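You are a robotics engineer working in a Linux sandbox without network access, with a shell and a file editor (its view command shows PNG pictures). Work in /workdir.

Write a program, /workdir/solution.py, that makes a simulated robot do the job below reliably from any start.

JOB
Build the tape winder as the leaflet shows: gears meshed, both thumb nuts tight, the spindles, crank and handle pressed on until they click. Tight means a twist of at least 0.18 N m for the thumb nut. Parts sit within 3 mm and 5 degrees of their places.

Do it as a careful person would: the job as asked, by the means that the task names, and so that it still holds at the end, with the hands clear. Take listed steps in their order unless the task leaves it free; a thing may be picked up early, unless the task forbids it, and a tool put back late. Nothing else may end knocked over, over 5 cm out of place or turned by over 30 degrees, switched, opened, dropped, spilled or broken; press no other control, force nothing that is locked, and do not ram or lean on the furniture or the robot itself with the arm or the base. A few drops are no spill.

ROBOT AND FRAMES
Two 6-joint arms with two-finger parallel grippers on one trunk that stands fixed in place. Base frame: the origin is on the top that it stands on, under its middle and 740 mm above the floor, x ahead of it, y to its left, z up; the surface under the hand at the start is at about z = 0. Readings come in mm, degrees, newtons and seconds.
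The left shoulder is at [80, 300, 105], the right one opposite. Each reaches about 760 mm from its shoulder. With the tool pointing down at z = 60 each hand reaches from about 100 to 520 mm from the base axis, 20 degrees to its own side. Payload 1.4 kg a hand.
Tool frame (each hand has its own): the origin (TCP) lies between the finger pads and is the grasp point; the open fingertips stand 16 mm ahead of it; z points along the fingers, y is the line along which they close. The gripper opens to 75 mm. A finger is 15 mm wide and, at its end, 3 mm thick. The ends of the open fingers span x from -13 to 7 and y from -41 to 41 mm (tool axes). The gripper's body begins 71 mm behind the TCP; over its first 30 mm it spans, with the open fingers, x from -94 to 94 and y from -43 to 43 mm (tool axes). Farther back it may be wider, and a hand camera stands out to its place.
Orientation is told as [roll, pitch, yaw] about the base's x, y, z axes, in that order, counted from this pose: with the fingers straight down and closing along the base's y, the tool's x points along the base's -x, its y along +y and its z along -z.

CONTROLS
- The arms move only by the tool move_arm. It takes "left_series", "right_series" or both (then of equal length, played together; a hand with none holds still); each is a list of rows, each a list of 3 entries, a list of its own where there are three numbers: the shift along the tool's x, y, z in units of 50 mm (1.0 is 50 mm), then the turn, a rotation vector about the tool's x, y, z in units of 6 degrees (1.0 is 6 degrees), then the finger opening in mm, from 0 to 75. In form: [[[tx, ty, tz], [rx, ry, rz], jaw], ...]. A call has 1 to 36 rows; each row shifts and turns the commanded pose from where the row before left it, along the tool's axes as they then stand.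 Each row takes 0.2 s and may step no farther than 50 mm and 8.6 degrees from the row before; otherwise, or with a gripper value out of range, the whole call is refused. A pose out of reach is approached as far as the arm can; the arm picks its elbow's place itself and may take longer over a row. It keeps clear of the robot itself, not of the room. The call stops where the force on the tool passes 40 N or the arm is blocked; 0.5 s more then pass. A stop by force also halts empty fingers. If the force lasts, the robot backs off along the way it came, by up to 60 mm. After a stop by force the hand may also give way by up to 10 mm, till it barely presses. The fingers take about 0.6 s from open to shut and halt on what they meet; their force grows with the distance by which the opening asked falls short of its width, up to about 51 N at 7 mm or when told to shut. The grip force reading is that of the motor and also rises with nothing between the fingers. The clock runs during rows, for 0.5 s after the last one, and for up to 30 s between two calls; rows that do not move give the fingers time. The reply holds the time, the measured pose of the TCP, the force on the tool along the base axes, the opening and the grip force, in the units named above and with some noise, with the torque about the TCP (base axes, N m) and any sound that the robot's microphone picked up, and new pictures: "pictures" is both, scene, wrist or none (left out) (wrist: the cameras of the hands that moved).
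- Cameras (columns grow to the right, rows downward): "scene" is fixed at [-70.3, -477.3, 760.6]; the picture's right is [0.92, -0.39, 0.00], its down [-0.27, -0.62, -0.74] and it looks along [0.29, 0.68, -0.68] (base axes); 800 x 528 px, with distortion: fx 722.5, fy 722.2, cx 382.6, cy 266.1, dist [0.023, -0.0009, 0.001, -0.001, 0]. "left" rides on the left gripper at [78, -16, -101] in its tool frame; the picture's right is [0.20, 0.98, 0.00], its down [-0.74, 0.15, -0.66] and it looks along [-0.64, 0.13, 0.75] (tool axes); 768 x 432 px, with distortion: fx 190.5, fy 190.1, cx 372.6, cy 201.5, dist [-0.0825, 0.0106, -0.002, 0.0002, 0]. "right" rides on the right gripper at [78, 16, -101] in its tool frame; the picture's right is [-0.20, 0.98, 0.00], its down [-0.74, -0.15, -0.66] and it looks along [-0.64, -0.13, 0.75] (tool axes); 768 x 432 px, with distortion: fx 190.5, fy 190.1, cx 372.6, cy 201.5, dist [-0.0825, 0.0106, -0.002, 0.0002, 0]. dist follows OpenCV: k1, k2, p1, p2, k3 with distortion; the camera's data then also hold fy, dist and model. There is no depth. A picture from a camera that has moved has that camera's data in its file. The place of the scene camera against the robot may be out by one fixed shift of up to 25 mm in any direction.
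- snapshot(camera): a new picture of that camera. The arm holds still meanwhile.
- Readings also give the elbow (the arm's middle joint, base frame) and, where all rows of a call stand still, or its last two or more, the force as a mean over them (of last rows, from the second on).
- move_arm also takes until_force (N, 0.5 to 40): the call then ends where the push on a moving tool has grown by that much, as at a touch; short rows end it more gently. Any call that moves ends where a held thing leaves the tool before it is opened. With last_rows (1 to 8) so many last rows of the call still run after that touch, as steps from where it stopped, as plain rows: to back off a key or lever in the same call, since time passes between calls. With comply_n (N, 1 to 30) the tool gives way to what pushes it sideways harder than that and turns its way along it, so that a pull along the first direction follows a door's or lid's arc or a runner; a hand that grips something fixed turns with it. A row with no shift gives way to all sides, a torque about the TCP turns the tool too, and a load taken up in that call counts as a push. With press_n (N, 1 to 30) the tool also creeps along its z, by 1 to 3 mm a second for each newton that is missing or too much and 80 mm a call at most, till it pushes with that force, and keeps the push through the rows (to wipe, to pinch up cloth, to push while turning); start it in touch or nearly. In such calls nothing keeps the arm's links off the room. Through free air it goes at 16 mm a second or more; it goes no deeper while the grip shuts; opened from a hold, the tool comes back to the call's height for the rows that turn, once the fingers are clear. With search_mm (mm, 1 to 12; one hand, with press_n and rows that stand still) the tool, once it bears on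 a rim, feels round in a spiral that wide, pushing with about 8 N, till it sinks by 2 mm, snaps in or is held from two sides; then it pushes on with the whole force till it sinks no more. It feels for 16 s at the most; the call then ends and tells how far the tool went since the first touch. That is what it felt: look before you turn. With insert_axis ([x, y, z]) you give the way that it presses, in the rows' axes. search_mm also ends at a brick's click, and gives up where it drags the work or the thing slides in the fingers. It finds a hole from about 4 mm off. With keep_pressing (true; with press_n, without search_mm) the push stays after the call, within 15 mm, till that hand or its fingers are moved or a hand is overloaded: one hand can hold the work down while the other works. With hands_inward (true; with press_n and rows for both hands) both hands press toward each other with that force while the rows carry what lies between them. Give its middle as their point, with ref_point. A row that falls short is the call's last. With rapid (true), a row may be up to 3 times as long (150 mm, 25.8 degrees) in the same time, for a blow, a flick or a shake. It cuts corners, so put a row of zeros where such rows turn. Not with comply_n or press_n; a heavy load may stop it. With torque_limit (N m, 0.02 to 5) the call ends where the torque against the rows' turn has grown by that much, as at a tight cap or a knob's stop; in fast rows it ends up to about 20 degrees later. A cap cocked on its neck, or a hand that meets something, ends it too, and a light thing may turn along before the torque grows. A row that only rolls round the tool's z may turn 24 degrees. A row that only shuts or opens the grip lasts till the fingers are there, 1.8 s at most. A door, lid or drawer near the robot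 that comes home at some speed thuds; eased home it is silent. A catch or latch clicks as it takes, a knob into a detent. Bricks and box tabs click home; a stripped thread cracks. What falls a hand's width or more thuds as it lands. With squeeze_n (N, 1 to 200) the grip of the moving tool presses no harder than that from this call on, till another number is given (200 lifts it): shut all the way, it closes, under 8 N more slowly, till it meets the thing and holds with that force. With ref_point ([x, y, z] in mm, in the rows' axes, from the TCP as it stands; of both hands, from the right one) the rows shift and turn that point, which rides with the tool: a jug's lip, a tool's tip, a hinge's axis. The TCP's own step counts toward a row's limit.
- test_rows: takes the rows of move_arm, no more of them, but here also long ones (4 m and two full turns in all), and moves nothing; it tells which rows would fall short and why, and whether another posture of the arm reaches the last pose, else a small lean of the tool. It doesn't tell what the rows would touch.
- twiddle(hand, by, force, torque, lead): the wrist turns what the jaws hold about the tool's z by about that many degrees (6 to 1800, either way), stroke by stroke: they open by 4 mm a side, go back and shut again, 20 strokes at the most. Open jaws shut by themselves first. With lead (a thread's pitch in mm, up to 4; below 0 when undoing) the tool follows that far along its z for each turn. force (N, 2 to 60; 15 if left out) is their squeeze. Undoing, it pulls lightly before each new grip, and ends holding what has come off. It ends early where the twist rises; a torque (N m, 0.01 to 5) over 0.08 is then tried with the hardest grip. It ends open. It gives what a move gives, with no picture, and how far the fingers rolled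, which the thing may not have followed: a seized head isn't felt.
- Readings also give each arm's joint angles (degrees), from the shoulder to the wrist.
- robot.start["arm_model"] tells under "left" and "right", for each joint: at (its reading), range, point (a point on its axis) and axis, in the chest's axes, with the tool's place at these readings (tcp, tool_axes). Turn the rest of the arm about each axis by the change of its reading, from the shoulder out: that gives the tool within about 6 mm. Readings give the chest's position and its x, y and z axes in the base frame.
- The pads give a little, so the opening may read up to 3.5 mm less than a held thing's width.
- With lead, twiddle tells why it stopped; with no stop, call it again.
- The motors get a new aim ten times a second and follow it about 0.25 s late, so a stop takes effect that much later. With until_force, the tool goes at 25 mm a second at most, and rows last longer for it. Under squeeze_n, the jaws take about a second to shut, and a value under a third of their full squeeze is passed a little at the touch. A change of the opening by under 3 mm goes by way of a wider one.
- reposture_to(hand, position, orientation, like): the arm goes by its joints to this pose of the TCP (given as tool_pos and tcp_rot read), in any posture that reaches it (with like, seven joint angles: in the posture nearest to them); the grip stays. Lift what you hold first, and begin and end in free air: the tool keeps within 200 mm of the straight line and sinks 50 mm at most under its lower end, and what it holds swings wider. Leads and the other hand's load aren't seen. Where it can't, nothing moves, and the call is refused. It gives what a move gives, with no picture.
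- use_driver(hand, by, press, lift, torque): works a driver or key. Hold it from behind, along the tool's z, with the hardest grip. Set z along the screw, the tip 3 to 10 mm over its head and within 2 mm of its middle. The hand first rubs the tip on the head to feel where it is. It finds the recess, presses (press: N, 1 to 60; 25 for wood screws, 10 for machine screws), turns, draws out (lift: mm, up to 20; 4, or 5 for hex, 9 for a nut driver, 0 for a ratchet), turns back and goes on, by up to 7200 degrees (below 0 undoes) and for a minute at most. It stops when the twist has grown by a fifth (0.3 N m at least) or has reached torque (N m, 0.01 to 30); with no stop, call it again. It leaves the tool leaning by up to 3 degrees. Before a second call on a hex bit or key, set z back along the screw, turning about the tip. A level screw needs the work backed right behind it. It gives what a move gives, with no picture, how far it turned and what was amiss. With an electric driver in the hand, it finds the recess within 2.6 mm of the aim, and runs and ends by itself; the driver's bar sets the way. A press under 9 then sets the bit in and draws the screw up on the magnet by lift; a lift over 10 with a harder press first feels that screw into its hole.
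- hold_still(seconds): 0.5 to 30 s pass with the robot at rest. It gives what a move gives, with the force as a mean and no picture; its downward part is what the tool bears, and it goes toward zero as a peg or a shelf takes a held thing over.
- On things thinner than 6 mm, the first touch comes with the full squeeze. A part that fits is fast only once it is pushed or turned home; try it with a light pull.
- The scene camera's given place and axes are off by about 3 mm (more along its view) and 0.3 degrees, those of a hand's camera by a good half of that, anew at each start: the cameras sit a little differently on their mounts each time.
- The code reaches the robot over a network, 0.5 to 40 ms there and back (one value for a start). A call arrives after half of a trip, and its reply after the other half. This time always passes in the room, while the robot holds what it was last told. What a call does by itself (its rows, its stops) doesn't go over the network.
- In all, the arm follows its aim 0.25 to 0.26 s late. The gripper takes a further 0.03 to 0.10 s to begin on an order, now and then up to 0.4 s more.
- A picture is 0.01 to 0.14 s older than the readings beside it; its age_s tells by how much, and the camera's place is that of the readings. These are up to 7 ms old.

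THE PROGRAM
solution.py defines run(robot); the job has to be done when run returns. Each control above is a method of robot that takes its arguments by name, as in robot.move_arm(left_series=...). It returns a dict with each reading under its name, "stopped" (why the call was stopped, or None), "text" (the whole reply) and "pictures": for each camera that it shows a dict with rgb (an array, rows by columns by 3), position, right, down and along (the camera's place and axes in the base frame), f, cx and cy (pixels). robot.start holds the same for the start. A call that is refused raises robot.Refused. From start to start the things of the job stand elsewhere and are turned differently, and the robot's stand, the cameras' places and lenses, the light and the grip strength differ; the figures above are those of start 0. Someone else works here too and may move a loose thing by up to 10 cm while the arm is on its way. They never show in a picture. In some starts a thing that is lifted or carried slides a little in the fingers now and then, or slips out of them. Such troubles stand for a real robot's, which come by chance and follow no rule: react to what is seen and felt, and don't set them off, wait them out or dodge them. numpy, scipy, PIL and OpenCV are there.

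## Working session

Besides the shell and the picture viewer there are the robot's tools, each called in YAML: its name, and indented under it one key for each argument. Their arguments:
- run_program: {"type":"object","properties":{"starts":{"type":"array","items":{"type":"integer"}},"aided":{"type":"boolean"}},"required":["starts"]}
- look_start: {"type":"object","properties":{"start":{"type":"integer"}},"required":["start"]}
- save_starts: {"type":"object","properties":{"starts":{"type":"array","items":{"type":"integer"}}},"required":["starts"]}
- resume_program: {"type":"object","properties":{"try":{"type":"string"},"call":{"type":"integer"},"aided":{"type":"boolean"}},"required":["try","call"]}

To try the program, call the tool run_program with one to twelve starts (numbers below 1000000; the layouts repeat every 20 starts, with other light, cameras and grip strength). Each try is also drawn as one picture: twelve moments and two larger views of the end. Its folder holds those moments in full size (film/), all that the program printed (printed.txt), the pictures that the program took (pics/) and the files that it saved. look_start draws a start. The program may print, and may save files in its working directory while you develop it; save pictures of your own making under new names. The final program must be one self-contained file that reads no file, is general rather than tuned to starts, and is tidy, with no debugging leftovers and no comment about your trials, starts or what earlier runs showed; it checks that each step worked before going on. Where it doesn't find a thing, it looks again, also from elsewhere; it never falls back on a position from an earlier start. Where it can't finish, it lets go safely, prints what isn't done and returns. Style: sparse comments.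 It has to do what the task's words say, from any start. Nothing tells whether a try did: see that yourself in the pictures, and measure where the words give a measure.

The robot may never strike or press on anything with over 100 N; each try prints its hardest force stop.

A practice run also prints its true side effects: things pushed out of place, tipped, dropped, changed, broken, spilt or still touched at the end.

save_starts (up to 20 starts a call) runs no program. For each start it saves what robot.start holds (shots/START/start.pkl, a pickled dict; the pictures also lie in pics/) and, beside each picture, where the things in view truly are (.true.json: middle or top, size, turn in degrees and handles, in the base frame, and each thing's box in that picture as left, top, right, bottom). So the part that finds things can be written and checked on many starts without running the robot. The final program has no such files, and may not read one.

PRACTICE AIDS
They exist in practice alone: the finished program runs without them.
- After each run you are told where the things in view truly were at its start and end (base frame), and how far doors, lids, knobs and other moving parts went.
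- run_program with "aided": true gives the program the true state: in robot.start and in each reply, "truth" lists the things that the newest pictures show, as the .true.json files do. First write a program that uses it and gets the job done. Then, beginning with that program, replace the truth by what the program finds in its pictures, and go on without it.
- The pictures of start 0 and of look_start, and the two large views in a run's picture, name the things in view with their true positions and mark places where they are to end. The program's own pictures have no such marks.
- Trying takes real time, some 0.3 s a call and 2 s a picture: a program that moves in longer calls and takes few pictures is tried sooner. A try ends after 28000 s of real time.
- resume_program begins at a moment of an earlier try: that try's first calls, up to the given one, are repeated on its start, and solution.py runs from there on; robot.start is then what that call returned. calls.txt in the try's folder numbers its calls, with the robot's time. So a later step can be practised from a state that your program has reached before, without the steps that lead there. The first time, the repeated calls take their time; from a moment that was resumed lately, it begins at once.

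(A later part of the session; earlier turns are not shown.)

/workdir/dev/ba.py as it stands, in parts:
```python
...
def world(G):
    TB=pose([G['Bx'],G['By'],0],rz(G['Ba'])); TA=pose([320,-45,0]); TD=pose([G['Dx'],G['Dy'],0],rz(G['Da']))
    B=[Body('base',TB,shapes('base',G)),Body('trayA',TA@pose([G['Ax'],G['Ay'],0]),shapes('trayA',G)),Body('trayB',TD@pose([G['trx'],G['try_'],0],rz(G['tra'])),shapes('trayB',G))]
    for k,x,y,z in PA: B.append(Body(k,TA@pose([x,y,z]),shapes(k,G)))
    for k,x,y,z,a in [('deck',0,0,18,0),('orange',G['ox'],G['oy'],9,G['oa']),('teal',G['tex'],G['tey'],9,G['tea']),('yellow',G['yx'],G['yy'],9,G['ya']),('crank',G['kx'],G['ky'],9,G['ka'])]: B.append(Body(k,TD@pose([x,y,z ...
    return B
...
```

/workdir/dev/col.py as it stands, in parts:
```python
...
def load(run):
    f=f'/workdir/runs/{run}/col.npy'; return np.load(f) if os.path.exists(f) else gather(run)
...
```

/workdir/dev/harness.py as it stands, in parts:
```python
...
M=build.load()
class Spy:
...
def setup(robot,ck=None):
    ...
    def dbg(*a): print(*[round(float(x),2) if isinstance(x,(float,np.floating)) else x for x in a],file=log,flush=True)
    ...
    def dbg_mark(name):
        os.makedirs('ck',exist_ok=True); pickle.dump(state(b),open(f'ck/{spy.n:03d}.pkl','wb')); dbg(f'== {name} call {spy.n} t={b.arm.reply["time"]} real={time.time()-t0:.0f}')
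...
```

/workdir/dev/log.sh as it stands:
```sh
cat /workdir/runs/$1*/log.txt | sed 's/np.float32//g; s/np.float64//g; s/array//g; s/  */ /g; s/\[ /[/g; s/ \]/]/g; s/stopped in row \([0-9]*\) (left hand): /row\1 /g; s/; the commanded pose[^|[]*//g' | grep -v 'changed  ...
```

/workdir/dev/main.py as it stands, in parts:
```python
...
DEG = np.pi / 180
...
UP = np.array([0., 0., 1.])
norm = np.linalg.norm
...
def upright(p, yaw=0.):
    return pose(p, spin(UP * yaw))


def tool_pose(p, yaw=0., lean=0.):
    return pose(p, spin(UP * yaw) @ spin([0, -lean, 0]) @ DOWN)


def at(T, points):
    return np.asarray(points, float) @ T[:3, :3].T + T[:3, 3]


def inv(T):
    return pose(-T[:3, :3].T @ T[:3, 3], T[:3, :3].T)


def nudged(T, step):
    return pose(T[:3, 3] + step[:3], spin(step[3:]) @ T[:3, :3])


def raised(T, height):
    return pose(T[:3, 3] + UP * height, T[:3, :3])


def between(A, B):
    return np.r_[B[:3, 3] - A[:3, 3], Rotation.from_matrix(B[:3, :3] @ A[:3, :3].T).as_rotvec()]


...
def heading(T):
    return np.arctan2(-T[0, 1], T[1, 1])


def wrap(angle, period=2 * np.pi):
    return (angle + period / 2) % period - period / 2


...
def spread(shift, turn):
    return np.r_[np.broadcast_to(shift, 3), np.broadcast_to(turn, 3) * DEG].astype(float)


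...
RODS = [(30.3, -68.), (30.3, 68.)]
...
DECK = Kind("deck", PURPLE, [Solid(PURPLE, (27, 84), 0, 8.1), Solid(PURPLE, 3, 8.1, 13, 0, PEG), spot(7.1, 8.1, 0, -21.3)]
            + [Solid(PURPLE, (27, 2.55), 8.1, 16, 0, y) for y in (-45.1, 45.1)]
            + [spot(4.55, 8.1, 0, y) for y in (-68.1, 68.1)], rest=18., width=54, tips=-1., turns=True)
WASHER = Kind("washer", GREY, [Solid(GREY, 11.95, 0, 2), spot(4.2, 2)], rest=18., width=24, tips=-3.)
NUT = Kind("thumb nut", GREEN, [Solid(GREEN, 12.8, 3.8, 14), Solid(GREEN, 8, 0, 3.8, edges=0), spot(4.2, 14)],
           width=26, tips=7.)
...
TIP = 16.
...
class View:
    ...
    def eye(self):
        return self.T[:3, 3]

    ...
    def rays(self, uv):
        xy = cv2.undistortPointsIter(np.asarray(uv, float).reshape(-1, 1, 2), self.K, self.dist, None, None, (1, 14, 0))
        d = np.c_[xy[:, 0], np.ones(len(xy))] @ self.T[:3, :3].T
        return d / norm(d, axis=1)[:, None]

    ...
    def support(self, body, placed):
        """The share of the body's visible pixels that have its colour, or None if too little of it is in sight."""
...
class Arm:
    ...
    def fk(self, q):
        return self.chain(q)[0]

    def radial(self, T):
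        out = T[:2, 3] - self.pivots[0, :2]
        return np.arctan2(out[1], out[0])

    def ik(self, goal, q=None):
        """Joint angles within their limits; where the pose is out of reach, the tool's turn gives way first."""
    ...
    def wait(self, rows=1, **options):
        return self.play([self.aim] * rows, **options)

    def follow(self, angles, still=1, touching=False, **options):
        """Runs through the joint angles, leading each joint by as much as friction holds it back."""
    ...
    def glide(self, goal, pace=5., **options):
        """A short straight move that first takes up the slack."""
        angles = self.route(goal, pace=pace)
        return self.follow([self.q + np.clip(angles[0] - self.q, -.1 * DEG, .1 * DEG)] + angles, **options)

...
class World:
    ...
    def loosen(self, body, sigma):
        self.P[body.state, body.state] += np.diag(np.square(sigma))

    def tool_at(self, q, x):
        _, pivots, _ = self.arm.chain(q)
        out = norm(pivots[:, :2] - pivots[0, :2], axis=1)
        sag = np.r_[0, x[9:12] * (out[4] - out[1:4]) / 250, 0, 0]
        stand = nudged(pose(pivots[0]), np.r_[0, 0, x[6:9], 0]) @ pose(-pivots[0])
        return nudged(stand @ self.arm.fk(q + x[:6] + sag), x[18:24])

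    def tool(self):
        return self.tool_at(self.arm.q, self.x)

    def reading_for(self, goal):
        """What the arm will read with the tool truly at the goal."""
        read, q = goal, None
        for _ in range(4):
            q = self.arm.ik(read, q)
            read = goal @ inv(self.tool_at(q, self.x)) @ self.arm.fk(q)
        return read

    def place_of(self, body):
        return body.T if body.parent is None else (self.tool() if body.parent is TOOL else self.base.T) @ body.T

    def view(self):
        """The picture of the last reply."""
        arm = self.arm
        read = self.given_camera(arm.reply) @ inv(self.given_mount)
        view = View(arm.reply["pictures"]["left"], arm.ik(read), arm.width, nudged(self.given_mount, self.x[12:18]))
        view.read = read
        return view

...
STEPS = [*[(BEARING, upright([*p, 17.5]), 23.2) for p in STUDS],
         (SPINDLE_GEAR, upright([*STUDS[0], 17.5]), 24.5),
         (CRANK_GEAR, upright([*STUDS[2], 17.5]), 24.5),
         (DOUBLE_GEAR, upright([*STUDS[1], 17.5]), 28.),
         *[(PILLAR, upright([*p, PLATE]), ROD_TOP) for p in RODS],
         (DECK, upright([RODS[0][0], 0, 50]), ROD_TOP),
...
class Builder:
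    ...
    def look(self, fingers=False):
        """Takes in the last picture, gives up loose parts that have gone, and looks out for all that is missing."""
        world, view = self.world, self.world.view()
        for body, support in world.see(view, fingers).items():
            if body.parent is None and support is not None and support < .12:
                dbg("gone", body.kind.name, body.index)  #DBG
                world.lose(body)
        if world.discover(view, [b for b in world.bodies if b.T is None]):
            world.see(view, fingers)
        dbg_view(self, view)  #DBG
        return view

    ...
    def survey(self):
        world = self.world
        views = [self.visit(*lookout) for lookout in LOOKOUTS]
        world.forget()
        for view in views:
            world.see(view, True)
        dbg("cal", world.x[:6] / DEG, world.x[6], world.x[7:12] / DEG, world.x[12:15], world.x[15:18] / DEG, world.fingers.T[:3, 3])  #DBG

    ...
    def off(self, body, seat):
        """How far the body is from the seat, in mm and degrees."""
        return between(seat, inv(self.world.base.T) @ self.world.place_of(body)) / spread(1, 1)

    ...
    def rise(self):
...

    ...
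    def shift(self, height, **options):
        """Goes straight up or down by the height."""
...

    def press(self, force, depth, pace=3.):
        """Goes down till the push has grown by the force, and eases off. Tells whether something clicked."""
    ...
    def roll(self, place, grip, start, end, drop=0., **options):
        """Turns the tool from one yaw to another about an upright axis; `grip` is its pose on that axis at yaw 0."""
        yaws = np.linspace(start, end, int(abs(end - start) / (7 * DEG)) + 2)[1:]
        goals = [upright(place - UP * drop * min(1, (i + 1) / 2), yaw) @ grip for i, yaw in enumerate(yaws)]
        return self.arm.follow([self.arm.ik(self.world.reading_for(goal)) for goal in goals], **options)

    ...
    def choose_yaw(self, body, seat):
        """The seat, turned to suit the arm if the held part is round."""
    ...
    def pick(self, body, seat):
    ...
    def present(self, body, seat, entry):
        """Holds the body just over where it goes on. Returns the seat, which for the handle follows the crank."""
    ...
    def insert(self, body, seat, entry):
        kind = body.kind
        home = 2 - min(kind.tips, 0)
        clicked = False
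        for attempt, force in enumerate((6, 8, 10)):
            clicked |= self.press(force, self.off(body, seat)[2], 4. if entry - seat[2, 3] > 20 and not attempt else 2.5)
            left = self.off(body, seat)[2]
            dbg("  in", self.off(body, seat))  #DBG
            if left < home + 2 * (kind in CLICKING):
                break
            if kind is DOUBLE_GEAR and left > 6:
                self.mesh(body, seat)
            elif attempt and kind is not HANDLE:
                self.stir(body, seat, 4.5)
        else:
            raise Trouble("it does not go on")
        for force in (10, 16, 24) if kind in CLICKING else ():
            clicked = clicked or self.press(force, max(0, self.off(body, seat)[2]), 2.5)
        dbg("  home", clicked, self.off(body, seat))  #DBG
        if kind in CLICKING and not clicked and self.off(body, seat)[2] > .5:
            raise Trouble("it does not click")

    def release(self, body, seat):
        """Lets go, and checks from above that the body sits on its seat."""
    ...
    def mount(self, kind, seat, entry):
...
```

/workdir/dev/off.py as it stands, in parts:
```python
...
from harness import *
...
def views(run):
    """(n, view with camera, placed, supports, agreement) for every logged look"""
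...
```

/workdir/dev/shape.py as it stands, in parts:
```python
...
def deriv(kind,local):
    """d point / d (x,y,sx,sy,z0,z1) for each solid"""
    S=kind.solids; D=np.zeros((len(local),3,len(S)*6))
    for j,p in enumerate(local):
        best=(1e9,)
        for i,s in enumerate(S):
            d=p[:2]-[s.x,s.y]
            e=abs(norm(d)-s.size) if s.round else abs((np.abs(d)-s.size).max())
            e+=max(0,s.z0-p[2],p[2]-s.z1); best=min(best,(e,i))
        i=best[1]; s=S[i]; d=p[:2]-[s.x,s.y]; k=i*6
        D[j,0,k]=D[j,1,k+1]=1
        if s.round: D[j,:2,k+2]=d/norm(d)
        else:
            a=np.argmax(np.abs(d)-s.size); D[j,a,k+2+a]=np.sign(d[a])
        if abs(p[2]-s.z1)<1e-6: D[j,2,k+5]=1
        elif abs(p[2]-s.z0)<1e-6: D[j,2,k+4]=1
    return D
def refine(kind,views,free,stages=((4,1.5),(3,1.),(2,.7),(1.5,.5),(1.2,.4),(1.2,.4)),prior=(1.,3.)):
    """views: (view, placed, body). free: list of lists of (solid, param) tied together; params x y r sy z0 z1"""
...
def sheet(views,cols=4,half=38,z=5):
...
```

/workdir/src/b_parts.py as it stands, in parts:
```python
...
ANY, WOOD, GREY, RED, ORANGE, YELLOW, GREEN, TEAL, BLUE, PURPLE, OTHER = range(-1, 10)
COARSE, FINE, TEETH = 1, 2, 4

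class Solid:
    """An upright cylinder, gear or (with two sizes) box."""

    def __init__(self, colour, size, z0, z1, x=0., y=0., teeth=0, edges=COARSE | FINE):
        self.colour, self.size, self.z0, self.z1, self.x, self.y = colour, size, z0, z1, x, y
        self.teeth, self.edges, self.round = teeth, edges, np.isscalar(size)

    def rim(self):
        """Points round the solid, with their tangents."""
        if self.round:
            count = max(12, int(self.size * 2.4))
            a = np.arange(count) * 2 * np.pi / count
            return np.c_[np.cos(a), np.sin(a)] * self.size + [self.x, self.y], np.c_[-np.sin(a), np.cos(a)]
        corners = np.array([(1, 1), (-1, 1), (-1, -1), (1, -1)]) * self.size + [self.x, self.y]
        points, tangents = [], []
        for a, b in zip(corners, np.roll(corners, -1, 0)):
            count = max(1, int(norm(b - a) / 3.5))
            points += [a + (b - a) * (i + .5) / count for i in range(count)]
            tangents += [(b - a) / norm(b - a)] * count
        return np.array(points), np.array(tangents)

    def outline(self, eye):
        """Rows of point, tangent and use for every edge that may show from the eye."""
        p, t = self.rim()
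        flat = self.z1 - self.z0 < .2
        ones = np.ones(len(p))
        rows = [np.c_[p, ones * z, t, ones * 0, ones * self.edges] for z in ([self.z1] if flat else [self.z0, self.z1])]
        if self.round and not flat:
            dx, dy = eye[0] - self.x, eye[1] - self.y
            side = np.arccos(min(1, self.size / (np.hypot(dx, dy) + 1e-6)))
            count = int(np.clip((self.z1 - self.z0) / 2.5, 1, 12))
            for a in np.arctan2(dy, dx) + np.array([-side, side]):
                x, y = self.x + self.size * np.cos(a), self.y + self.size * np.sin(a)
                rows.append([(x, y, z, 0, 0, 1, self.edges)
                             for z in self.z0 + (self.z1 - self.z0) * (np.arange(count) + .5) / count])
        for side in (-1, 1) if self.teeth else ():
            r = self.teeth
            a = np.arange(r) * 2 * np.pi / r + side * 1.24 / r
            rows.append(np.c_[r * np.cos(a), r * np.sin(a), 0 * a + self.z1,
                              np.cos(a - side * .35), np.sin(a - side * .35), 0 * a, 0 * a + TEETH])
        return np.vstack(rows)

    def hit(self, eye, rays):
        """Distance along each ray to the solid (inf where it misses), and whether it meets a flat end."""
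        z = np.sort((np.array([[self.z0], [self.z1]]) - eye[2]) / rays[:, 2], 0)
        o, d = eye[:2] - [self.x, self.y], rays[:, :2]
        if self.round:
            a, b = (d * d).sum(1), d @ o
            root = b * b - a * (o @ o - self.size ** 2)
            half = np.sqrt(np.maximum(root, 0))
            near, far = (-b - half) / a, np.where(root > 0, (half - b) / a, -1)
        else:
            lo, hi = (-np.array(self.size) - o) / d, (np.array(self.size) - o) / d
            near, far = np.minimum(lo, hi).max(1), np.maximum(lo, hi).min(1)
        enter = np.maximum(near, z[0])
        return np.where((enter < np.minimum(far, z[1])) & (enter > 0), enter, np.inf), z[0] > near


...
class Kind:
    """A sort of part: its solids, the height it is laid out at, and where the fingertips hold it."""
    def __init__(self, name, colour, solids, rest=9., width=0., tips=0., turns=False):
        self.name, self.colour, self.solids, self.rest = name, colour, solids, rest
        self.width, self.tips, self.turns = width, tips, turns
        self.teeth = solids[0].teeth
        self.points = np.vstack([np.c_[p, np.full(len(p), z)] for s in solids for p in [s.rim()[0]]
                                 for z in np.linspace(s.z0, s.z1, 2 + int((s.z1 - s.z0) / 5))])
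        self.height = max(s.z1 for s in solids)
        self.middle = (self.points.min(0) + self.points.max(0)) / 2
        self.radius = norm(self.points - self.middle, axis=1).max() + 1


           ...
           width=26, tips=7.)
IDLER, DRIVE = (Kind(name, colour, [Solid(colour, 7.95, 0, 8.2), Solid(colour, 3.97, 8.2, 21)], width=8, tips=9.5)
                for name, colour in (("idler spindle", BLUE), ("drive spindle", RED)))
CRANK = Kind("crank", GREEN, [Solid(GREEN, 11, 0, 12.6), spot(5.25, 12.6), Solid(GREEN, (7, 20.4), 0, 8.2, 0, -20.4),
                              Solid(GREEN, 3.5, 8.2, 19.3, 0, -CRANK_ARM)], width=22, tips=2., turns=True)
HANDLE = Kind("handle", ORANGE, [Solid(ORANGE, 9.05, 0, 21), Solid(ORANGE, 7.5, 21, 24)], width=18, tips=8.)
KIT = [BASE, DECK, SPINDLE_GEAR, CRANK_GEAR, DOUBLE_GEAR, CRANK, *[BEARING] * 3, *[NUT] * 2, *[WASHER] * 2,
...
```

```bash
cd /workdir; python3 - <<'E'
p='src/b_parts.py'; s=open(p).read()
a=s.index('class Solid:'); b=s.index('        corners = np.array([(1, 1)')
s=s[:a]+'''class Solid:
    """An upright cylinder, slim cone, gear or (with two sizes) box."""

    def __init__(self, colour, size, z0, z1, x=0., y=0., flare=0., teeth=0, edges=COARSE | FINE):
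        self.colour, self.size, self.z0, self.z1, self.x, self.y = colour, size, z0, z1, x, y
        self.flare, self.teeth, self.edges, self.round = flare, teeth, edges, np.isscalar(size)

    def radius(self, z):
        return self.size + self.flare * (z - self.z0)

    def rim(self, z):
        """Points round the solid, with their tangents."""
        if self.round:
            count = max(12, int(self.size * 2.4))
            a = np.arange(count) * 2 * np.pi / count
            return np.c_[np.cos(a), np.sin(a)] * self.radius(z) + [self.x, self.y], np.c_[-np.sin(a), np.cos(a)]
'''+s[b:]
s=s.replace('''        p, t = self.rim()
        flat = self.z1 - self.z0 < .2
        ones = np.ones(len(p))
        rows = [np.c_[p, ones * z, t, ones * 0, ones * self.edges] for z in ([self.z1] if flat else [self.z0, self.z1])]
''','''        flat, rows = self.z1 - self.z0 < .2, []
        for z in [self.z1] if flat else [self.z0, self.z1]:
            p, t = self.rim(z)
            ones = np.ones(len(p))
            rows.append(np.c_[p, ones * z, t, ones * 0, ones * self.edges])
''')
s=s.replace('''            side = np.arccos(min(1, self.size / (np.hypot(dx, dy) + 1e-6)))
            count = int(np.clip((self.z1 - self.z0) / 2.5, 1, 12))
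            for a in np.arctan2(dy, dx) + np.array([-side, side]):
                x, y = self.x + self.size * np.cos(a), self.y + self.size * np.sin(a)
                rows.append([(x, y, z, 0, 0, 1, self.edges)
                             for z in self.z0 + (self.z1 - self.z0) * (np.arange(count) + .5) / count])
''','''            side = np.arccos(np.clip(self.radius(eye[2]) / (np.hypot(dx, dy) + 1e-6), -1, 1))
            count = int(np.clip((self.z1 - self.z0) / 2.5, 1, 12))
            for a in np.arctan2(dy, dx) + np.array([-side, side]):
                rows.append([(self.x + self.radius(z) * np.cos(a), self.y + self.radius(z) * np.sin(a), z, 0, 0, 1, self.edges)
                             for z in self.z0 + (self.z1 - self.z0) * (np.arange(count) + .5) / count])
''')
s=s.replace('''            a, b = (d * d).sum(1), d @ o
            root = b * b - a * (o @ o - self.size ** 2)
''','''            r, growth = self.radius(eye[2]), self.flare * rays[:, 2]
            a, b = (d * d).sum(1) - growth ** 2, d @ o - r * growth
            root = b * b - a * (o @ o - r * r)
''')
s=s.replace('''np.full(len(p), z)] for s in solids for p in [s.rim()[0]]
                                 for z in np.linspace(s.z0, s.z1, 2 + int((s.z1 - s.z0) / 5))])''','''np.full(len(p), z)] for s in solids
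                                 for z in np.linspace(s.z0, s.z1, 2 + int((s.z1 - s.z0) / 5)) for p in [s.rim(z)[0]]])''')
s=s.replace('''IDLER, DRIVE = (Kind(name, colour, [Solid(colour, 7.95, 0, 8.2), Solid(colour, 3.97, 8.2, 21)], width=8, tips=9.5)
''','''IDLER, DRIVE = (Kind(name, colour, [Solid(colour, 8, 0, 8.2), Solid(colour, 4.05, 8.2, 18.2),
                                    Solid(colour, 2, 18.2, 21, edges=0)], width=16, tips=2.5)
''')
s=s.replace('''[Solid(ORANGE, 9.05, 0, 21), Solid(ORANGE, 7.5, 21, 24)], width=18, tips=8.)''','''[Solid(ORANGE, 8, 0, 23, flare=.07), Solid(ORANGE, 7.5, 23, 25.7)], width=19, tips=8.)''')
open(p,'w').write(s)
E
sed -i 's/e=abs(norm(d)-s.size) if s.round/e=abs(norm(d)-s.radius(p[2])) if s.round/' dev/shape.py
python3 - <<'E'
import sys; sys.path.insert(0,'/workdir/dev')
from shape import *
V=[]
for run in ('009_start20','009_start24'):
    for v,pl,su,ag in views(run):
        for o in pl:
            if o.kind is HANDLE and norm(pl[o][:3,3]-v.eye)<230 and (v.support(o,pl) or 0)>.6: V.append((v,dict(pl),o))
refine(HANDLE,V,[[(0,'r')],[(0,'z1'),(1,'z0')],[(1,'r')],[(1,'z1')]],prior=(2.5,3.))
sheet(V[:2]+V[-4:],6,26,4)
E
sh dev/log.sh 009_start24 170 | grep -v "align\|at grip\|^found" | awk '/grip drive/,/placed handle/'
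```

```text
handle 13 views 564 0.21 sd [0.03 0.2  0.05 0.2 ]
   8.12 0.0 22.65 0.0 0.0
   7.27 22.65 25.35 0.0 0.0
grip drive spindle 5.95 -58.72 8.0 [58.73 52.92 47.41 71.66 90. 0.01]
TROUBLE drive spindle the fingers missed it
grip drive spindle 5.94 -58.79 8.0 [58.8 53.33 47.03 71.63 90. 0.01]
 held 6.8 59.6 [2. -0.04 26.02]
yaw 6.0
 pic99 nu [-0.27 -0.15 -0.05] crank3:0.7/0.2
 in hand 6.8 [1.97 0.04 25.76] [4.54 -7.63 58.79] 0.67 0.87
 over [-0.5 0.13 9.18 -0.11 -0.18 -0.31]
 press 6 True [-0.9, 0.2, -0.1] [-0.9 0.8 -8.4] [-0.09 0.38 -3.55]
 in [-1.47 0.86 0.79 -0.1 -0.18 -0.31]
 home True [-1.47 0.86 0.79 -0.1 -0.18 -0.31]
 left at [0.07 0.23 -0.17 -0.01 -0.2 -0.31] 0.91 0.59
== placed drive spindle call 103 t=258.5 real=354
grip crank 9.01 73.1 0.0 [-45.43 26.42 94.51 59.07 90. 27.68]
 held 20.6 59.9 [1.06 0.02 18.11]
 pic109 nu [-0.41 0.08 -0.14] spind2:0.4/0.0
 in hand 20.6 [1.29 0.13 18.46] [-0.41 0.26 -70.16] 0.72 0.66
 over [0.25 -0.81 14.26 0.01 -0.39 0.16]
 press 6 True [-3.2, 3.1, -0.5] [-1.6 1. -14.8] [-0.65 0.27 -10.52]
 in [-1.46 0.06 -0.57 0.05 -0.18 0.25]
 home True [-1.46 0.06 -0.57 0.05 -0.18 0.25]
 pic113 nu [0.21 -0.25 -0.04] deck1:0.8/0.2 spind2:0.5/0.7
 left at [-0.1 -0.06 -1.25 -0.18 0.05 0.49] 0.94 0.84
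== placed crank call 113 t=287.3 real=390
grip handle 12.08 -48.77 24.0 [48.78 50.32 53.6 52.07 90.01 0.01]
gone handle 17
 pic117 nu [-0.22 -0.29 -0.25] handl17:0.0/0.0
 held 17.5 59.3 [1.45 -0.28 22.63]
 pic119 nu [-0.68 -0.32 -0.46] crank3:0.4/0.0 idler15:0.3/0.0 handl17:0.5/0.6
 in hand 17.5 [1.86 -0.26 22.44] [10.66 -22.97 48.12] 0.57 0.71
 over [-0.41 0.41 14.67 -0.07 0.17 -0.12]
 press 6 True [-0.8, 2.8, 0.7] [0.6 -0.8 -12.4] [1.01 -1.4 -9.09]
 in [0.4 -0.21 2.3 0.06 0.01 -0.24]
 home True [0.4 -0.21 2.3 0.06 0.01 -0.24]
 pic124 nu [-0.53 0.08 -0.64] crank3:0.5/1.0 idler15:0.3/0.0
 left at [0.02 0.01 1.85 0.03 0.35 -0.24] 0.66 0.53
== placed handle call 124 t=323.6 real=439
```

View /tmp/m.png

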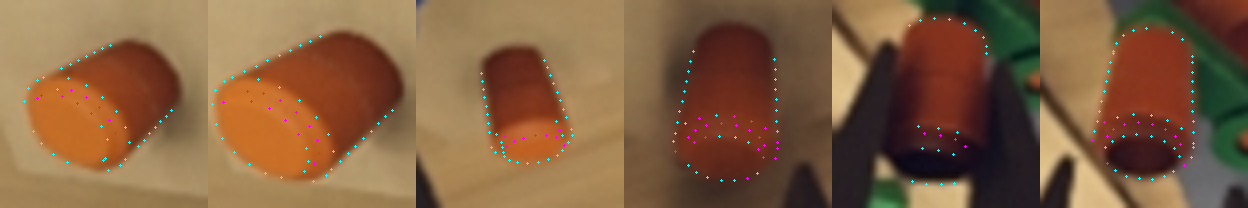

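```bash
cd /workdir; python3 - <<'E'
p='src/b_parts.py'; s=open(p).read()
s=s.replace('[Solid(ORANGE, 8, 0, 23, flare=.07), Solid(ORANGE, 7.5, 23, 25.7)]','[Solid(ORANGE, 8.1, 0, 22.7, flare=.07), Solid(ORANGE, 7.3, 22.7, 25.4)]')
open(p,'w').write(s)
p='src/e_world.py'; s=open(p).read()
s=s.replace('''    def reading_for(self, goal):
        """What the arm will read with the tool truly at the goal."""
        read, q = goal, None
''','''    def reading_for(self, goal):
        """What the arm will read with the tool truly at the goal."""
        read, q = goal, None
''')
s=s.replace('''    def place_of(self, body):''','''    def angles_for(self, goals):
        """Joint readings that take the tool along a row of poses."""
        angles = [self.arm.ik(self.reading_for(goals[0]))]
        for goal in goals[1:]:
            q = angles[-1]
            for _ in range(2):
                q = self.arm.ik(goal @ inv(self.tool_at(q, self.x)) @ self.arm.fk(q), q)
            angles.append(q)
        return angles

    def place_of(self, body):''')
open(p,'w').write(s)
p='src/f_job.py'; s=open(p).read()
s=s.replace("return self.arm.follow([self.arm.ik(self.world.reading_for(goal)) for goal in goals], **options)","return self.arm.follow(self.world.angles_for(goals), **options)")
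s=s.replace("if body.parent is None and support is not None and support < .12:","if body.parent is None and support is not None and support < .12 and norm(body.T[:3, 3] - view.eye) < 300:")
s=s.replace("home = 2 - min(kind.tips, 0)","home = 9 if kind is WASHER else 3 if kind is DECK else 2")
open(p,'w').write(s)
E
cat > solution.py <<'E'
import sys; sys.path.insert(0,'/workdir/dev')
from harness import *
from main import *
def run(robot):
    b=setup(robot); dbg=M.dbg; w=b.world; a=b.arm; rng=np.random.default_rng(1)
    b.survey(); M.dbg_mark('survey')
    for i in range(5): b.mount(*STEPS[i])
    kind,seat0,entry=STEPS[5]; o=next(x for x in w.bodies if x.kind is kind)
    b.pick(o,seat0); seat0=b.choose_yaw(o,seat0)
    def to(T,**k): return a.glide(w.reading_for(w.base.T@T@inv(o.T)),**k)
    for k in range(12):
        seat=seat0@upright((0,0,0),rng.uniform(-25,25)*DEG)
        if k%2==0:
            side=nudged(seat,np.r_[-10,17.3,0,0,0,0])
            b.present(o,side,entry)
            to(raised(side,7),pace=2.5,touching=True,still=2); dbg(' B down',b.off(o,seat),a.reply['left_force'])
            to(raised(seat,6),pace=2.,touching=True,still=2); dbg(' B slid',b.off(o,seat),a.reply['left_force'])
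        else:
            b.present(o,seat,entry)
            yaw=heading(w.place_of(o))
            to(raised(seat,7.5),pace=2.5,touching=True,still=2)
            for turn in (8,8,8,8,-8,-8,-8,-8,-8,-8,-8):
                e=b.off(o,seat); dbg(' A',e,a.reply['left_force'])
                if e[2]<5.5 or norm(e[:2])>3: break
                b.roll(at(w.base.T@seat,[0,0,min(e[2],9.5)-3.5]),inv(o.T),yaw,yaw+turn*DEG,touching=True,still=2); yaw+=turn*DEG
        b.press(5,b.off(o,seat)[2],2.5); dbg(' RESULT','BA'[k%2],b.off(o,seat))
        if k>=9 and b.off(o,seat)[2]<2: break
        b.shift(15-b.off(o,seat)[2])
    b.release(o,seat); b.mounted.append(o); M.dbg_mark('teal')
    for i in range(6,11): b.mount(*STEPS[i])
    for j in (0,1):
        o=b.mount(*STEPS[11+j]); seat=upright([*RODS[j],60.1])
        def st(tag): r=a.reply; dbg(tag,'F',r['left_force'],'T',r['left_torque'],'w',a.width,'q6',a.q[5]/DEG,'lag6',(a.ik(a.aim)-a.q)[5]/DEG,'tool-rod',(inv(w.base.T)@w.tool())[:3,3]-seat[:3,3])
        rad=a.radial(w.base.T@seat); grip=tool_pose((0,0,NUT.tips+TIP))
        z=7.3
        place=lambda: at(w.base.T@seat,[0,0,z])
        def pic():
            w.loosen(o,spread((.1,.1,1),(.3,.3,0))); w.loosen(w.base,spread((1,1,0),(0,0,1))); v=b.look(); dbg('   nut',b.off(o,seat)[:3],v.agreement.get(o),'base',w.base.T[:2,3],heading(w.base.T)/DEG)
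        hi,lo=rad+100*DEG,rad-100*DEG
        yaw=lambda: rad+wrap(heading(w.tool())-rad)
        b.roll(place()+UP*20,grip,yaw(),hi,jaw=40); b.shift(-20)
        for k in range(14):
            b.roll(place(),grip,yaw(),hi,jaw=40,picture=True,still=2); pic()
            g=upright(place(),hi)@grip; e=between(w.tool(),g)[:3]
            if norm(e)>2: a.glide(w.reading_for(g),pace=2)
            a.wait(2,jaw=0,squeeze_n=20)
            if a.width<15: return
            r=b.roll(place(),grip,hi,lo,1.5,touching=True,torque_limit=.12); st(f'turn{k}')
            z=max(0,z-1.25*(hi-yaw())/(2*np.pi))
            a.wait(2,jaw=40)
            if r['stopped']: break
        M.dbg_mark('down')
        b.roll(place(),grip,yaw(),rad+40*DEG,jaw=40,picture=True,still=2); pic()
        a.glide(w.reading_for(upright(place(),rad+40*DEG)@grip),pace=2)
        a.wait(2,jaw=0,squeeze_n=200); st('shut')
        y=yaw()
        for k in range(24):
            d=3*DEG
            r=b.roll(place(),grip,y,y-d,(1.5,9)[j],touching=True,still=2,picture=k%2==1); y-=d; st(f' step{k}')
            if k%2==1: pic()
            if 'heard' in r or abs(r['left_torque'][2])>.7: break
        a.aim=a.read
        a.wait(2,jaw=40,picture=True); st('open'); pic()
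        b.shift(40,picture=True); pic()
    for i in range(13,17): b.mount(*STEPS[i])
    b.rise()
E
python3 -c "
import sys; sys.path.insert(0,'dev'); import build; build.load()"
```

```text
(no output)
```

run_program:
  starts: [41,42]

```text
start 41: the program crashed; ended at 278 s after 93 calls; force stops 0; side effects: winder bearing3 is still touched; picture: runs/010_start41/film.png
truly, at the start (base frame, mm): winder base middle [305.0, 200.0, 38.0], turned -90.0 degrees; ball bearing middle [239.0, 17.0, 19.0], turned -90.0 degrees; ball bearing middle [239.0, -45.0, 19.0], turned -90.0 degrees; ball bearing middle [239.0, -107.0, 19.0], turned -90.0 degrees; crank gear middle [258.0, 512.0, 28.0], turned -89.0 degrees; double gear middle [261.0, 392.0, 23.0], turned -89.0 degrees; spindle gear middle [334.0, 389.0, 32.0], turned -89.0 degrees; cassette deck middle [402.0, 456.0, 26.0], turned -89.0 degrees; pillar middle [401.0, 17.0, 26.0], turned -90.0 degrees; washer middle [293.0, 17.0, 19.0], turned -90.0 degrees; pillar middle [401.0, -45.0, 26.0], turned -90.0 degrees; washer middle [293.0, -45.0, 19.0], turned -90.0 degrees; thumb nut middle [347.0, 17.0, 16.0], turned -90.0 degrees; thumb nut middle [347.0, -45.0, 16.0], turned -90.0 degrees; drive spindle middle [293.0, -107.0, 20.0], turned -90.0 degrees; idler spindle middle [347.0, -107.0, 20.0], turned -90.0 degrees
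truly, at the end (base frame, mm): winder base middle [305.0, 200.0, 38.0], turned -90.0 degrees; ball bearing middle [335.0, 179.0, 21.0], turned -37.0 degrees; ball bearing middle [298.0, 158.0, 21.0], turned -69.0 degrees; ball bearing middle [262.0, 139.0, 101.0], turned -2.0 degrees; crank gear middle [258.0, 512.0, 28.0], turned -89.0 degrees; double gear middle [261.0, 392.0, 23.0], turned -89.0 degrees; spindle gear middle [334.0, 389.0, 32.0], turned -89.0 degrees; cassette deck middle [402.0, 456.0, 26.0], turned -89.0 degrees; pillar middle [401.0, 17.0, 26.0], turned -90.0 degrees; washer middle [293.0, 17.0, 19.0], turned -90.0 degrees; pillar middle [401.0, -45.0, 26.0], turned -90.0 degrees; washer middle [293.0, -45.0, 19.0], turned -90.0 degrees; thumb nut middle [347.0, 17.0, 16.0], turned -90.0 degrees; thumb nut middle [347.0, -45.0, 16.0], turned -90.0 degrees; drive spindle middle [294.0, -107.0, 20.0], turned -90.0 degrees; idler spindle middle [348.0, -107.0, 20.0], turned -90.0 degrees
bearing: it does not go on
bearing: it does not go on
bearing: it does not go on
bearing: it does not go on
bearing: it does not go on
bearing: it does not go on
bearing: it does not go on
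Traceback (most recent call last):
  File "solution.py", line 7, in run
    for i in range(5): b.mount(*STEPS[i])
                       ~~~~~~~^^^^^^^^^^^
  File "/workdir/dev/main.py", line 1236, in mount
    raise Trouble(f"the {kind.name} is not in place")
main.Trouble: the bearing is not in place

start 42: the program crashed; ended at 738 s after 282 calls; force stops 0; side effects: winder pillar2 is still touched; picture: runs/010_start42/film.png
truly, at the start (base frame, mm): winder base middle [305.0, 200.0, 38.0], turned -90.0 degrees; ball bearing middle [239.0, 17.0, 19.0], turned -90.0 degrees; ball bearing middle [239.0, -45.0, 19.0], turned -90.0 degrees; ball bearing middle [239.0, -107.0, 19.0], turned -90.0 degrees; crank gear middle [271.0, 506.0, 28.0], turned -89.0 degrees; double gear middle [273.0, 386.0, 23.0], turned -89.0 degrees; spindle gear middle [346.0, 383.0, 32.0], turned -89.0 degrees; cassette deck middle [415.0, 449.0, 26.0], turned -89.0 degrees; pillar middle [401.0, 17.0, 26.0], turned -90.0 degrees; washer middle [293.0, 17.0, 19.0], turned -90.0 degrees; pillar middle [401.0, -45.0, 26.0], turned -90.0 degrees; washer middle [293.0, -45.0, 19.0], turned -90.0 degrees; thumb nut middle [347.0, 17.0, 16.0], turned -90.0 degrees; thumb nut middle [347.0, -45.0, 16.0], turned -90.0 degrees; drive spindle middle [293.0, -107.0, 20.0], turned -90.0 degrees; idler spindle middle [347.0, -107.0, 20.0], turned -90.0 degrees
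truly, at the end (base frame, mm): winder base middle [305.0, 200.0, 38.0], turned -90.0 degrees; crank gear middle [261.0, 135.0, 37.0], turned 79.0 degrees; double gear middle [298.0, 158.0, 32.0], turned -143.0 degrees; spindle gear middle [335.0, 180.0, 41.0], turned -57.0 degrees; cassette deck middle [415.0, 449.0, 26.0], turned -89.0 degrees; pillar middle [335.0, 132.0, 33.0], turned -82.0 degrees; washer middle [289.0, 19.0, 19.0], turned -89.0 degrees; pillar middle [340.0, 262.0, 112.0], turned 28.0 degrees; washer middle [290.0, -43.0, 19.0], turned -89.0 degrees; thumb nut middle [343.0, 20.0, 16.0], turned -89.0 degrees; thumb nut middle [344.0, -42.0, 16.0], turned -89.0 degrees; drive spindle middle [291.0, -105.0, 20.0], turned -89.0 degrees; idler spindle middle [345.0, -104.0, 20.0], turned -89.0 degrees; crank arm middle [344.0, 493.0, 19.0], turned -89.0 degrees; crank handle middle [398.0, -103.0, 22.0], turned -89.0 degrees; gear board middle [340.0, 448.0, 9.0], turned -89.0 degrees
spindle gear: it does not go on
spindle gear: it does not go on
pillar: it does not go on
pillar: it does not go on
pillar: it does not go on
pillar: it does not go on
pillar: it does not go on
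pillar: it does not go on
pillar: it does not go on
Traceback (most recent call last):
  File "solution.py", line 30, in run
    for i in range(6,11): b.mount(*STEPS[i])
                          ~~~~~~~^^^^^^^^^^^
  File "/workdir/dev/main.py", line 1236, in mount
    raise Trouble(f"the {kind.name} is not in place")
main.Trouble: the pillar is not in place
```

```bash
cd /workdir; sh dev/log.sh 010_start41 170 | grep -v "align\|at grip\|^found" | head -60
```

```text
 pic1 nu [-0.03 -0.01 -0.02] beari6:0.2/0.0
cal [0.64 0.05 0.59 -2.02 0.86 -1.25] 5.01 [0.02 -0.58 0.1 0.42 0.52] [2.23 0.32 1.43] [-0.1 -0.33 -0.08] [-0.43 0.27 -0.18]
== survey call 6 t=25.6 real=41
grip bearing 0.03 -57.51 0.0 [57.5 26.33 93.4 60.27 90. -0.01]
 held 19.9 54.8 [0.99 -0.45 17.17]
 in hand 19.9 [1.08 -0.4 17.08] [0.04 -0.45 57.83] 0.35 0.83
 over [0.67 -0.2 10.73 0.15 0.03 -0.08]
 press 6 True [-4.3, 1.7, -0.4] [-1.9 -0.3 -11.1] [-0.24 -0.91 -5.87]
 in [-1.21 -0.47 -0.36 0.16 0.23 -0.18]
 left at [0. 0.03 0.12 0.01 -0.07 -0.18] 1.0 0.67
== placed bearing call 18 t=62.6 real=87
grip bearing 0.04 -62.46 0.0 [62.45 38.38 74.42 67.21 90. -0.01]
 pic21 nu [-0.14 -0.65 -0.45] base0:1.0/0.3
 held 20.2 55.5 [-0.28 -0.79 16.65]
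 pic23 nu [-0.15 -0.38 0.15] beari6:0.1/0.0
 in hand 20.1 [-0.17 -0.74 16.68] [-0.23 -0.23 62.91] 0.39 0.88
 over [0.6 -0.38 10.32 0.12 0.04 0.12]
 press 6 True [-1.6, -0.8, -0.7] [-1.7 0.5 -10.] [-0.13 -0.44 -5.09]
 in [-1.14 0.15 0.31 0.07 0.46 0.23]
 pic27 nu [0.23 -0.55 -0.11] beari6:0.1/0.0
 left at [0.02 -0.02 0.03 -0.06 -0.09 0.23] 1.0 0.58
== placed bearing call 27 t=89.4 real=121
grip bearing 1.8 -125.68 0.0 [70.39 48.09 57.73 74.17 90. -55.29]
 held 19.9 54.2 [-0.06 -0.15 17.48]
 in hand 19.9 [-0.11 -0.19 17.67] [0.49 -0.72 126.15] 0.41 0.62
 over [0.2 0.13 10.08 0.01 0.05 -0.04]
 press 6 True [-1.1, 0.2, -0.7] [-0.6 0.6 -3.4] [0.86 -0.52 1.28]
 in [-0.42 0.79 6.67 0.13 0.21 0.06]
 press 8 True [-1.4, 1.5, 0.0] [-0.8 0.6 -0.2] [-0.8 0.6 -0.2]
 in [-1.33 1.48 6.43 0.42 0.61 0.07]
 press 10 True [0.1, 0.1, 1.4] [-1.4 1.4 0.6] [-2.2 2.8 4.]
 in [-2.43 2.91 6.87 0.83 1.31 -0.02]
TROUBLE bearing it does not go on
 in hand 19.9 [-0.25 -0.22 17.94] [0.72 -0.9 126.15] 0.43 0.74
 over [0.59 -0.41 9.18 -0.12 0.02 0.34]
 press 6 True [1.1, -0.9, 1.2] [-0.2 -0.1 -3.] [1.27 -1.23 1.68]
 in [0.37 -0.51 6.17 -0.14 0.15 0.24]
 press 8 True [0.2, -0.2, -0.1] [-0.9 0.1 0.] [-0.9 0.1 0.]
 in [-0.54 -0.38 6.17 0. 0.17 0.24]
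 press 10 True [-3.2, 2.1, -0.5] [-1.2 1.8 0.5] [-1.73 0.83 3.7]
 in [-1.77 0.83 6.36 -0.02 0.31 0.24]
TROUBLE bearing it does not go on
 in hand 19.9 [-0.38 -0.24 18.04] [0.74 -0.99 126.15] 0.4 0.76
 over [0.74 -0.25 9.5 0.35 -0.16 0.22]
 press 6 True [1.7, -1.8, 0.4] [-0.4 0.2 -3.6] [1.06 -0.93 1.08]
 in [0.38 -0.08 5.91 0.21 -0.18 0.22]
 press 8 True [-0.8, 0.0, 0.4] [-1. 0.7 0.1] [-1. 0.7 0.1]
 in [-0.69 0.68 5.99 0.39 0.05 0.22]
 press 10 True [1.6, -1.6, -0.1] [-1.8 1.9 1.] [-1.67 1.79 4.1]
 in [-1.76 1.8 6.57 0.42 0.27 0.32]
TROUBLE bearing it does not go on
 in hand 19.9 [-0.49 -0.27 18.27] [0.87 -1.13 126.15] 0.46 0.8
 over [0.8 -0.35 10.22 -0.25 -0.42 0.21]
 press 6 True [-0.7, -0.2, 0.3] [-1.5 0.7 -4.6] [-0.05 -0.41 0.09]
 in [-0.74 0.46 5.6 0.07 -0.17 0.11]
 press 8 True [-0.3, -0.2, 0.9] [-0.5 -0.1 -0.1] [-0.5 -0.1 -0.1]
 in [-1.28 0.35 5.48 0.04 -0.03 0.11]
 press 10 True [-3.6, 2.1, -0.5] [-2. 1.7 0.7] [-2.46 1.88 3.9]
 in [-2.62 1.93 5.84 0.26 0.43 0.21]
TROUBLE bearing it does not go on
```

```bash
cd /workdir; sh dev/log.sh 010_start42 150 | grep -v "align\|at grip\|^found\|^ press\|^ pic\|^ held" | head -150
```

```text
gone spindle gear 2
cal [-0.56 0.62 1.83 3.72 -0.35 0.53] 5.26 [0.17 -1.15 0.22 0.46 0.71] [-0.19 -0.08 0.44] [-0.19 -0.11 -0.13] [-0.29 0.18 -0.17]
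== survey call 6 t=26.6 real=45
grip bearing 0.03 -61.45 0.0 [61.44 23.87 97.01 59.11 90.01 0.]
 in hand 20.4 [1.49 -0.76 16.85] [-0.52 -0.21 61.27] 0.4 0.87
 over [0.38 -0.02 10.37 0.09 0.03 -0.18]
 in [-0.61 -0.7 -0.02 -0.07 0.16 -0.06]
 left at [-0.02 0.03 0.25 -0.08 -0.11 -0.06] 1.0 0.62
== placed bearing call 19 t=67.5 real=93
grip bearing 0.03 -65.82 0.0 [65.82 36.06 78.25 65.69 90.01 0.]
 in hand 20.4 [0.93 0.2 15.31] [-0.18 0.8 66.41] 0.35 0.91
 over [0.66 -0.26 9.1 0. 0.01 -0.37]
 in [-0.27 -0.26 0.76 0.03 0.22 -0.47]
gone spindle gear 2
 left at [-0.04 -0.04 -0.39 -0.12 0.12 -0.47] 1.0 0.67
== placed bearing call 35 t=109.6 real=143
grip bearing 0.8 -49.12 0.0 [67.29 51.06 52.34 76.6 90.01 18.18]
 in hand 20.0 [0.87 0.02 17.04] [-0.16 0.11 49.12] 0.54 0.82
 over [-0.28 -0.46 11.59 -0.09 0.4 -0.08]
 in [-0.32 0.29 0.17 0.03 0.54 -0.08]
 left at [-0.01 -0. -0.09 -0.01 0.01 -0.08] 1.0 0.67
== placed bearing call 45 t=138.7 real=178
grip spindle gear 0.01 24.35 0.0 [-24.36 10.25 109.31 60.44 90.01 0.]
 in hand 10.5 [0.37 -0.23 40.29] [0.18 0.98 -22.63] 0.83 0.94
 over [-0.94 -0.02 11.45 0.02 0.06 -0.31]
 in [-0.91 1.25 3.42 -0.08 -0.12 -0.11]
 in [-1.2 0.63 2.89 0.11 0.23 -0.21]
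 in [-1.16 0.58 2.92 0.15 0.77 -0.1]
TROUBLE spindle gear it does not go on
 in hand 10.5 [0.12 -0.18 40.9] [0.19 1.05 -22.29] 0.88 0.94
 over [0.82 -0.4 11.35 0.12 -0.07 0.02]
 in [0.19 -0.2 2.54 0.07 0.07 -0.07]
 in [-0.1 -0.56 2.33 0.07 0.07 -0.17]
 in [-0.99 -0.01 3. -0.08 0.03 -0.17]
TROUBLE spindle gear it does not go on
 in hand 10.5 [-0.3 -0.14 41.31] [0.24 1.26 -22.07] 0.88 0.94
 over [0.03 -0.14 9.66 0.23 0.07 -0.02]
 in [-0.17 0.62 1.76 0.18 -0.01 -0.02]
 left at [0.09 0.16 0.65 0.05 0.11 0.37] 0.89 0.86
== placed spindle gear call 80 t=235.2 real=304
grip crank gear 0.01 48.5 0.0 [-48.5 13.68 109.27 57.05 90.01 0.]
 in hand 18.4 [-1.32 0.43 29.6] [0.38 0.35 -40.] 0.83 0.89
 over [-0.43 -0.12 10.54 0.2 0.05 -0.26]
 in [0.93 0.02 0.27 0.12 -0.03 -0.06]
 left at [0.07 0.11 0.33 -0.15 -0.29 -0.45] 0.97 0.85
== placed crank gear call 92 t=270.6 real=345
grip double gear 0.01 24.9 0.0 [-24.91 -1.73 124.55 57.18 90.01 -0.]
 in hand 18.5 [-1.97 0.25 37.12] [-0.12 0.69 -14.19] 0.91 0.96
 over [-0.52 0.43 14.41 0.29 0.06 -0.21]
 B down [-9.36 18.18 6.28 0.11 -0.08 -0.01] [-0.7, -1.2, 1.9]
 B slid [-0.06 2.53 5.88 0.32 0.15 -0.21] [-3.5, 2.3, -0.3]
 RESULT B [-0.3 4.41 6.3 0.48 0.3 -0.01]
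 in hand 18.5 [-1.85 0.28 36.91] [-0.01 0.79 -14.12] 0.89 0.95
 over [-1.75 -0.44 14.45 0.01 0.05 -0.29]
 A [0.81 1.59 8.26 -0.01 0.16 0.31] [-0.1, -1.1, 3.2]
 A [0.12 2.16 6.65 -0.04 -0.37 7.67] [2.1, -1.4, 2.7]
 A [-0.42 0.54 6.42 -0.15 -0.23 15.79] [2.6, -1.4, 2.1]
 A [0.54 1.06 2.83 -0.07 -0.13 24.11] [3.6, -1.6, -0.3]
 RESULT A [-0.26 0.28 0.9 -0.29 -0.07 24.02]
 in hand 18.5 [-1.79 0.3 37.12] [0.04 0.6 -13.98] 0.94 0.87
 over [-0.32 -0.37 13.97 -0.08 0.02 -0.05]
 B down [-9.98 16.72 7.44 -0.01 0.08 -0.05] [-0.3, -0.1, 1.1]
 B slid [0.95 1.87 6.02 0.15 -0.13 -0.16] [-2.0, 4.1, -0.8]
 RESULT B [1.42 2.24 6.28 0.15 -0.26 -0.16]
 in hand 18.5 [-1.68 0.31 37.06] [0.11 0.47 -13.97] 0.94 0.97
 over [0.41 -0.36 13.71 0.14 -0.04 -0.11]
 A [1.95 0.51 9.39 0.02 -0.13 0.18] [0.0, 0.0, 1.7]
 A [2.3 0.18 8.47 -0.12 -0.05 7.68] [2.8, -2.4, 0.3]
 A [0.88 0.29 8.03 -0.35 -0.3 15.46] [2.3, -2.0, 1.2]
 A [1.33 -0.45 6.73 -0.38 -0.03 23.7] [2.9, -1.6, 0.1]
 A [2.14 0.74 5.96 -0.14 -0.15 31.7] [2.6, -1.3, 0.3]
 A [0.85 0.06 3.99 -0.18 0.51 23.94] [-2.5, 1.8, -0.4]
 RESULT A [0.7 1.16 0.64 0.04 0.96 24.17]
 in hand 18.5 [-1.7 0.32 37.06] [0.18 0.55 -13.83] 0.96 0.88
 over [0.4 -0.28 14.53 -0.16 -0.14 0.29]
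 B down [-10.17 17.22 7.01 -0.12 -0.06 0.09] [0.4, 0.0, 0.4]
 B slid [0.05 0.93 5.82 0.13 0.17 -0.21] [-2.1, 3.5, -0.8]
 RESULT B [-0.69 0.87 0.34 0.16 0.4 -0.31]
 in hand 18.5 [-1.67 0.3 36.97] [0.18 0.58 -13.82] 0.93 0.89
 over [-0.44 0.54 12.56 0.27 0.29 0.12]
 A [2.16 -0.26 10.67 -0.07 -0.31 0.11] [0.8, -1.3, -0.3]
 A [-0.22 1.65 6.27 0.12 -0.18 7.98] [1.6, -1.8, -0.3]
 A [0.58 1.78 2.29 -0.16 -0.57 16.04] [3.6, -3.0, 1.8]
 RESULT A [0.37 1.92 0.41 -0.16 -0.57 15.94]
 in hand 18.5 [-1.59 0.29 36.79] [0.21 0.62 -13.83] 0.85 0.87
 over [0.05 0.71 13.03 -0.05 -0.2 -0.04]
 B down [-11.14 18.4 6.87 0.25 0.46 -0.01] [-0.9, 1.1, 0.5]
 B slid [0.81 1.34 6.23 0.35 0.29 -0.22] [-2.4, 2.0, -1.7]
 RESULT B [0.8 1.89 6.17 0.25 0.41 -0.11]
 in hand 18.5 [-1.65 0.26 36.81] [0.2 0.77 -13.74] 0.94 0.87
 over [1.75 -1.28 13.12 -0.04 0.03 0.06]
 A [-1.31 1.87 9.09 0.04 0.2 0.17] [1.8, -1.5, 1.0]
 A [-1.21 2.09 7.13 0.17 0.05 7.94] [2.2, -2.0, -0.6]
 A [-0.63 2.03 6.99 0.05 0.03 16.41] [1.3, -0.8, 0.9]
 A [-0.9 1.23 6.86 0.04 -0.09 23.89] [3.0, -3.6, 0.4]
 A [0.05 1.6 3.93 -0.3 -0.23 32.17] [0.8, 0.1, -1.3]
 RESULT A [0.31 0.85 0.46 -0.7 -0.13 32.28]
 in hand 18.5 [-1.68 0.26 36.76] [0.23 0.86 -13.69] 0.92 0.94
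 over [0.22 -0.04 15.17 -0.03 -0.04 -0.13]
 B down [-9.52 17.37 8.17 0.04 -0.18 -0.03] [0.2, 0.1, 1.3]
 B slid [-0.35 1.23 6.13 0.07 -0.21 0.06] [-3.2, 2.1, -0.6]
 RESULT B [0.07 1.65 6.29 0.03 -0.3 0.16]
 in hand 18.5 [-1.67 0.26 37.02] [0.17 0.63 -13.66] 0.96 0.94
 over [-0.35 1.17 12.57 0.01 -0.08 -0.15]
 A [0.49 -0.14 8.62 -0.06 -0.14 -0.25] [0.1, 0.0, 2.3]
 A [-0.3 1.01 5.79 0.2 0.06 7.71] [-3.3, 2.0, -2.2]
 A [1.48 0.55 4.1 -0.13 -0.13 15.48] [0.0, 0.3, 0.2]
 RESULT A [0.7 0.72 0.33 0.11 0.32 15.39]
 left at [0.05 0.09 0.63 -0.39 0.26 14.32] 0.97 0.76
== teal call 192 t=495.7 real=701
grip pillar 0.03 -42.11 0.0 [42.1 48.35 55.17 76.48 90.01 0.]
 in hand 14.6 [2.05 0.09 32.06] [-0.14 -0.01 41.37] 0.88 0.82
 over [-0.94 -0.45 61.87 0.24 0.32 0.18]
 in [-0.79 0.02 52.18 0.24 0.32 0.28]
 in [-0.42 0.27 0.23 0.3 0.38 0.38]
 left at [-0. 0.01 -0.27 -0.03 -0.01 0.38] 1.0 0.81
== placed pillar call 209 t=538.3 real=757
grip pillar 4.25 -127.87 0.0 [53.1 51.59 49.34 79.07 90.01 -74.76]
gone idler spindle 15
yaw 21.13
 in hand 14.3 [-4.18 6.58 30.15] [-1.08 1.9 127.51] 0.48 0.67
 over [0.07 -0.6 62.87 0.09 0.05 -0.]
 in [-1.01 -0.63 61.05 0.15 0.24 -0.11]
 in [-1.55 -0.13 60.89 0.19 0.33 -0.01]
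 in [-2.64 0.99 60.69 0.12 1.19 0.1]
TROUBLE pillar it does not go on
yaw 22.13
 in hand 14.3 [-4.59 6.5 29.83] [-1.89 2.51 127.51] 0.5 0.66
 over [-0.32 -0.06 61.66 -0.04 0. 0.25]
 in [-2.38 0. 62.12 0.02 0.39 0.26]
 in [-2.06 -0.2 61.71 -0.02 0.1 0.25]
 in [-2.85 1.59 61.58 0.05 0.79 0.36]
TROUBLE pillar it does not go on
yaw 21.37
 in hand 14.3 [-4.55 6.5 29.87] [-2.46 2.74 127.51] 0.46 0.65
 over [-0.56 0.31 63.18 -0.02 0.05 -0.06]
 in [-2.3 0.56 62. -0.08 0.36 -0.05]
 in [-2.36 0.92 61.76 -0.11 0.26 -0.05]
 in [-2.28 1.06 61.54 -0.13 0.77 0.05]
TROUBLE pillar it does not go on
yaw 21.44
 in hand 14.3 [-4.5 6.5 29.83] [-2.35 2.73 127.51] 0.45 0.68
 over [0.27 -0.47 61.54 0.03 -0. 0.]
 in [-1.74 -0.14 62.06 0.07 0.29 0.]
 in [-2.97 -0.27 61.78 0.02 0.6 0.01]
 in [-4.15 1.06 62.06 -0.11 1.93 0.33]
TROUBLE pillar it does not go on
yaw 21.36
 in hand 14.3 [-4.09 6.63 28.99] [-2.53 2.93 127.51] 0.34 0.68
 over [0.03 0.26 62.45 0.14 -0.15 0.21]
```

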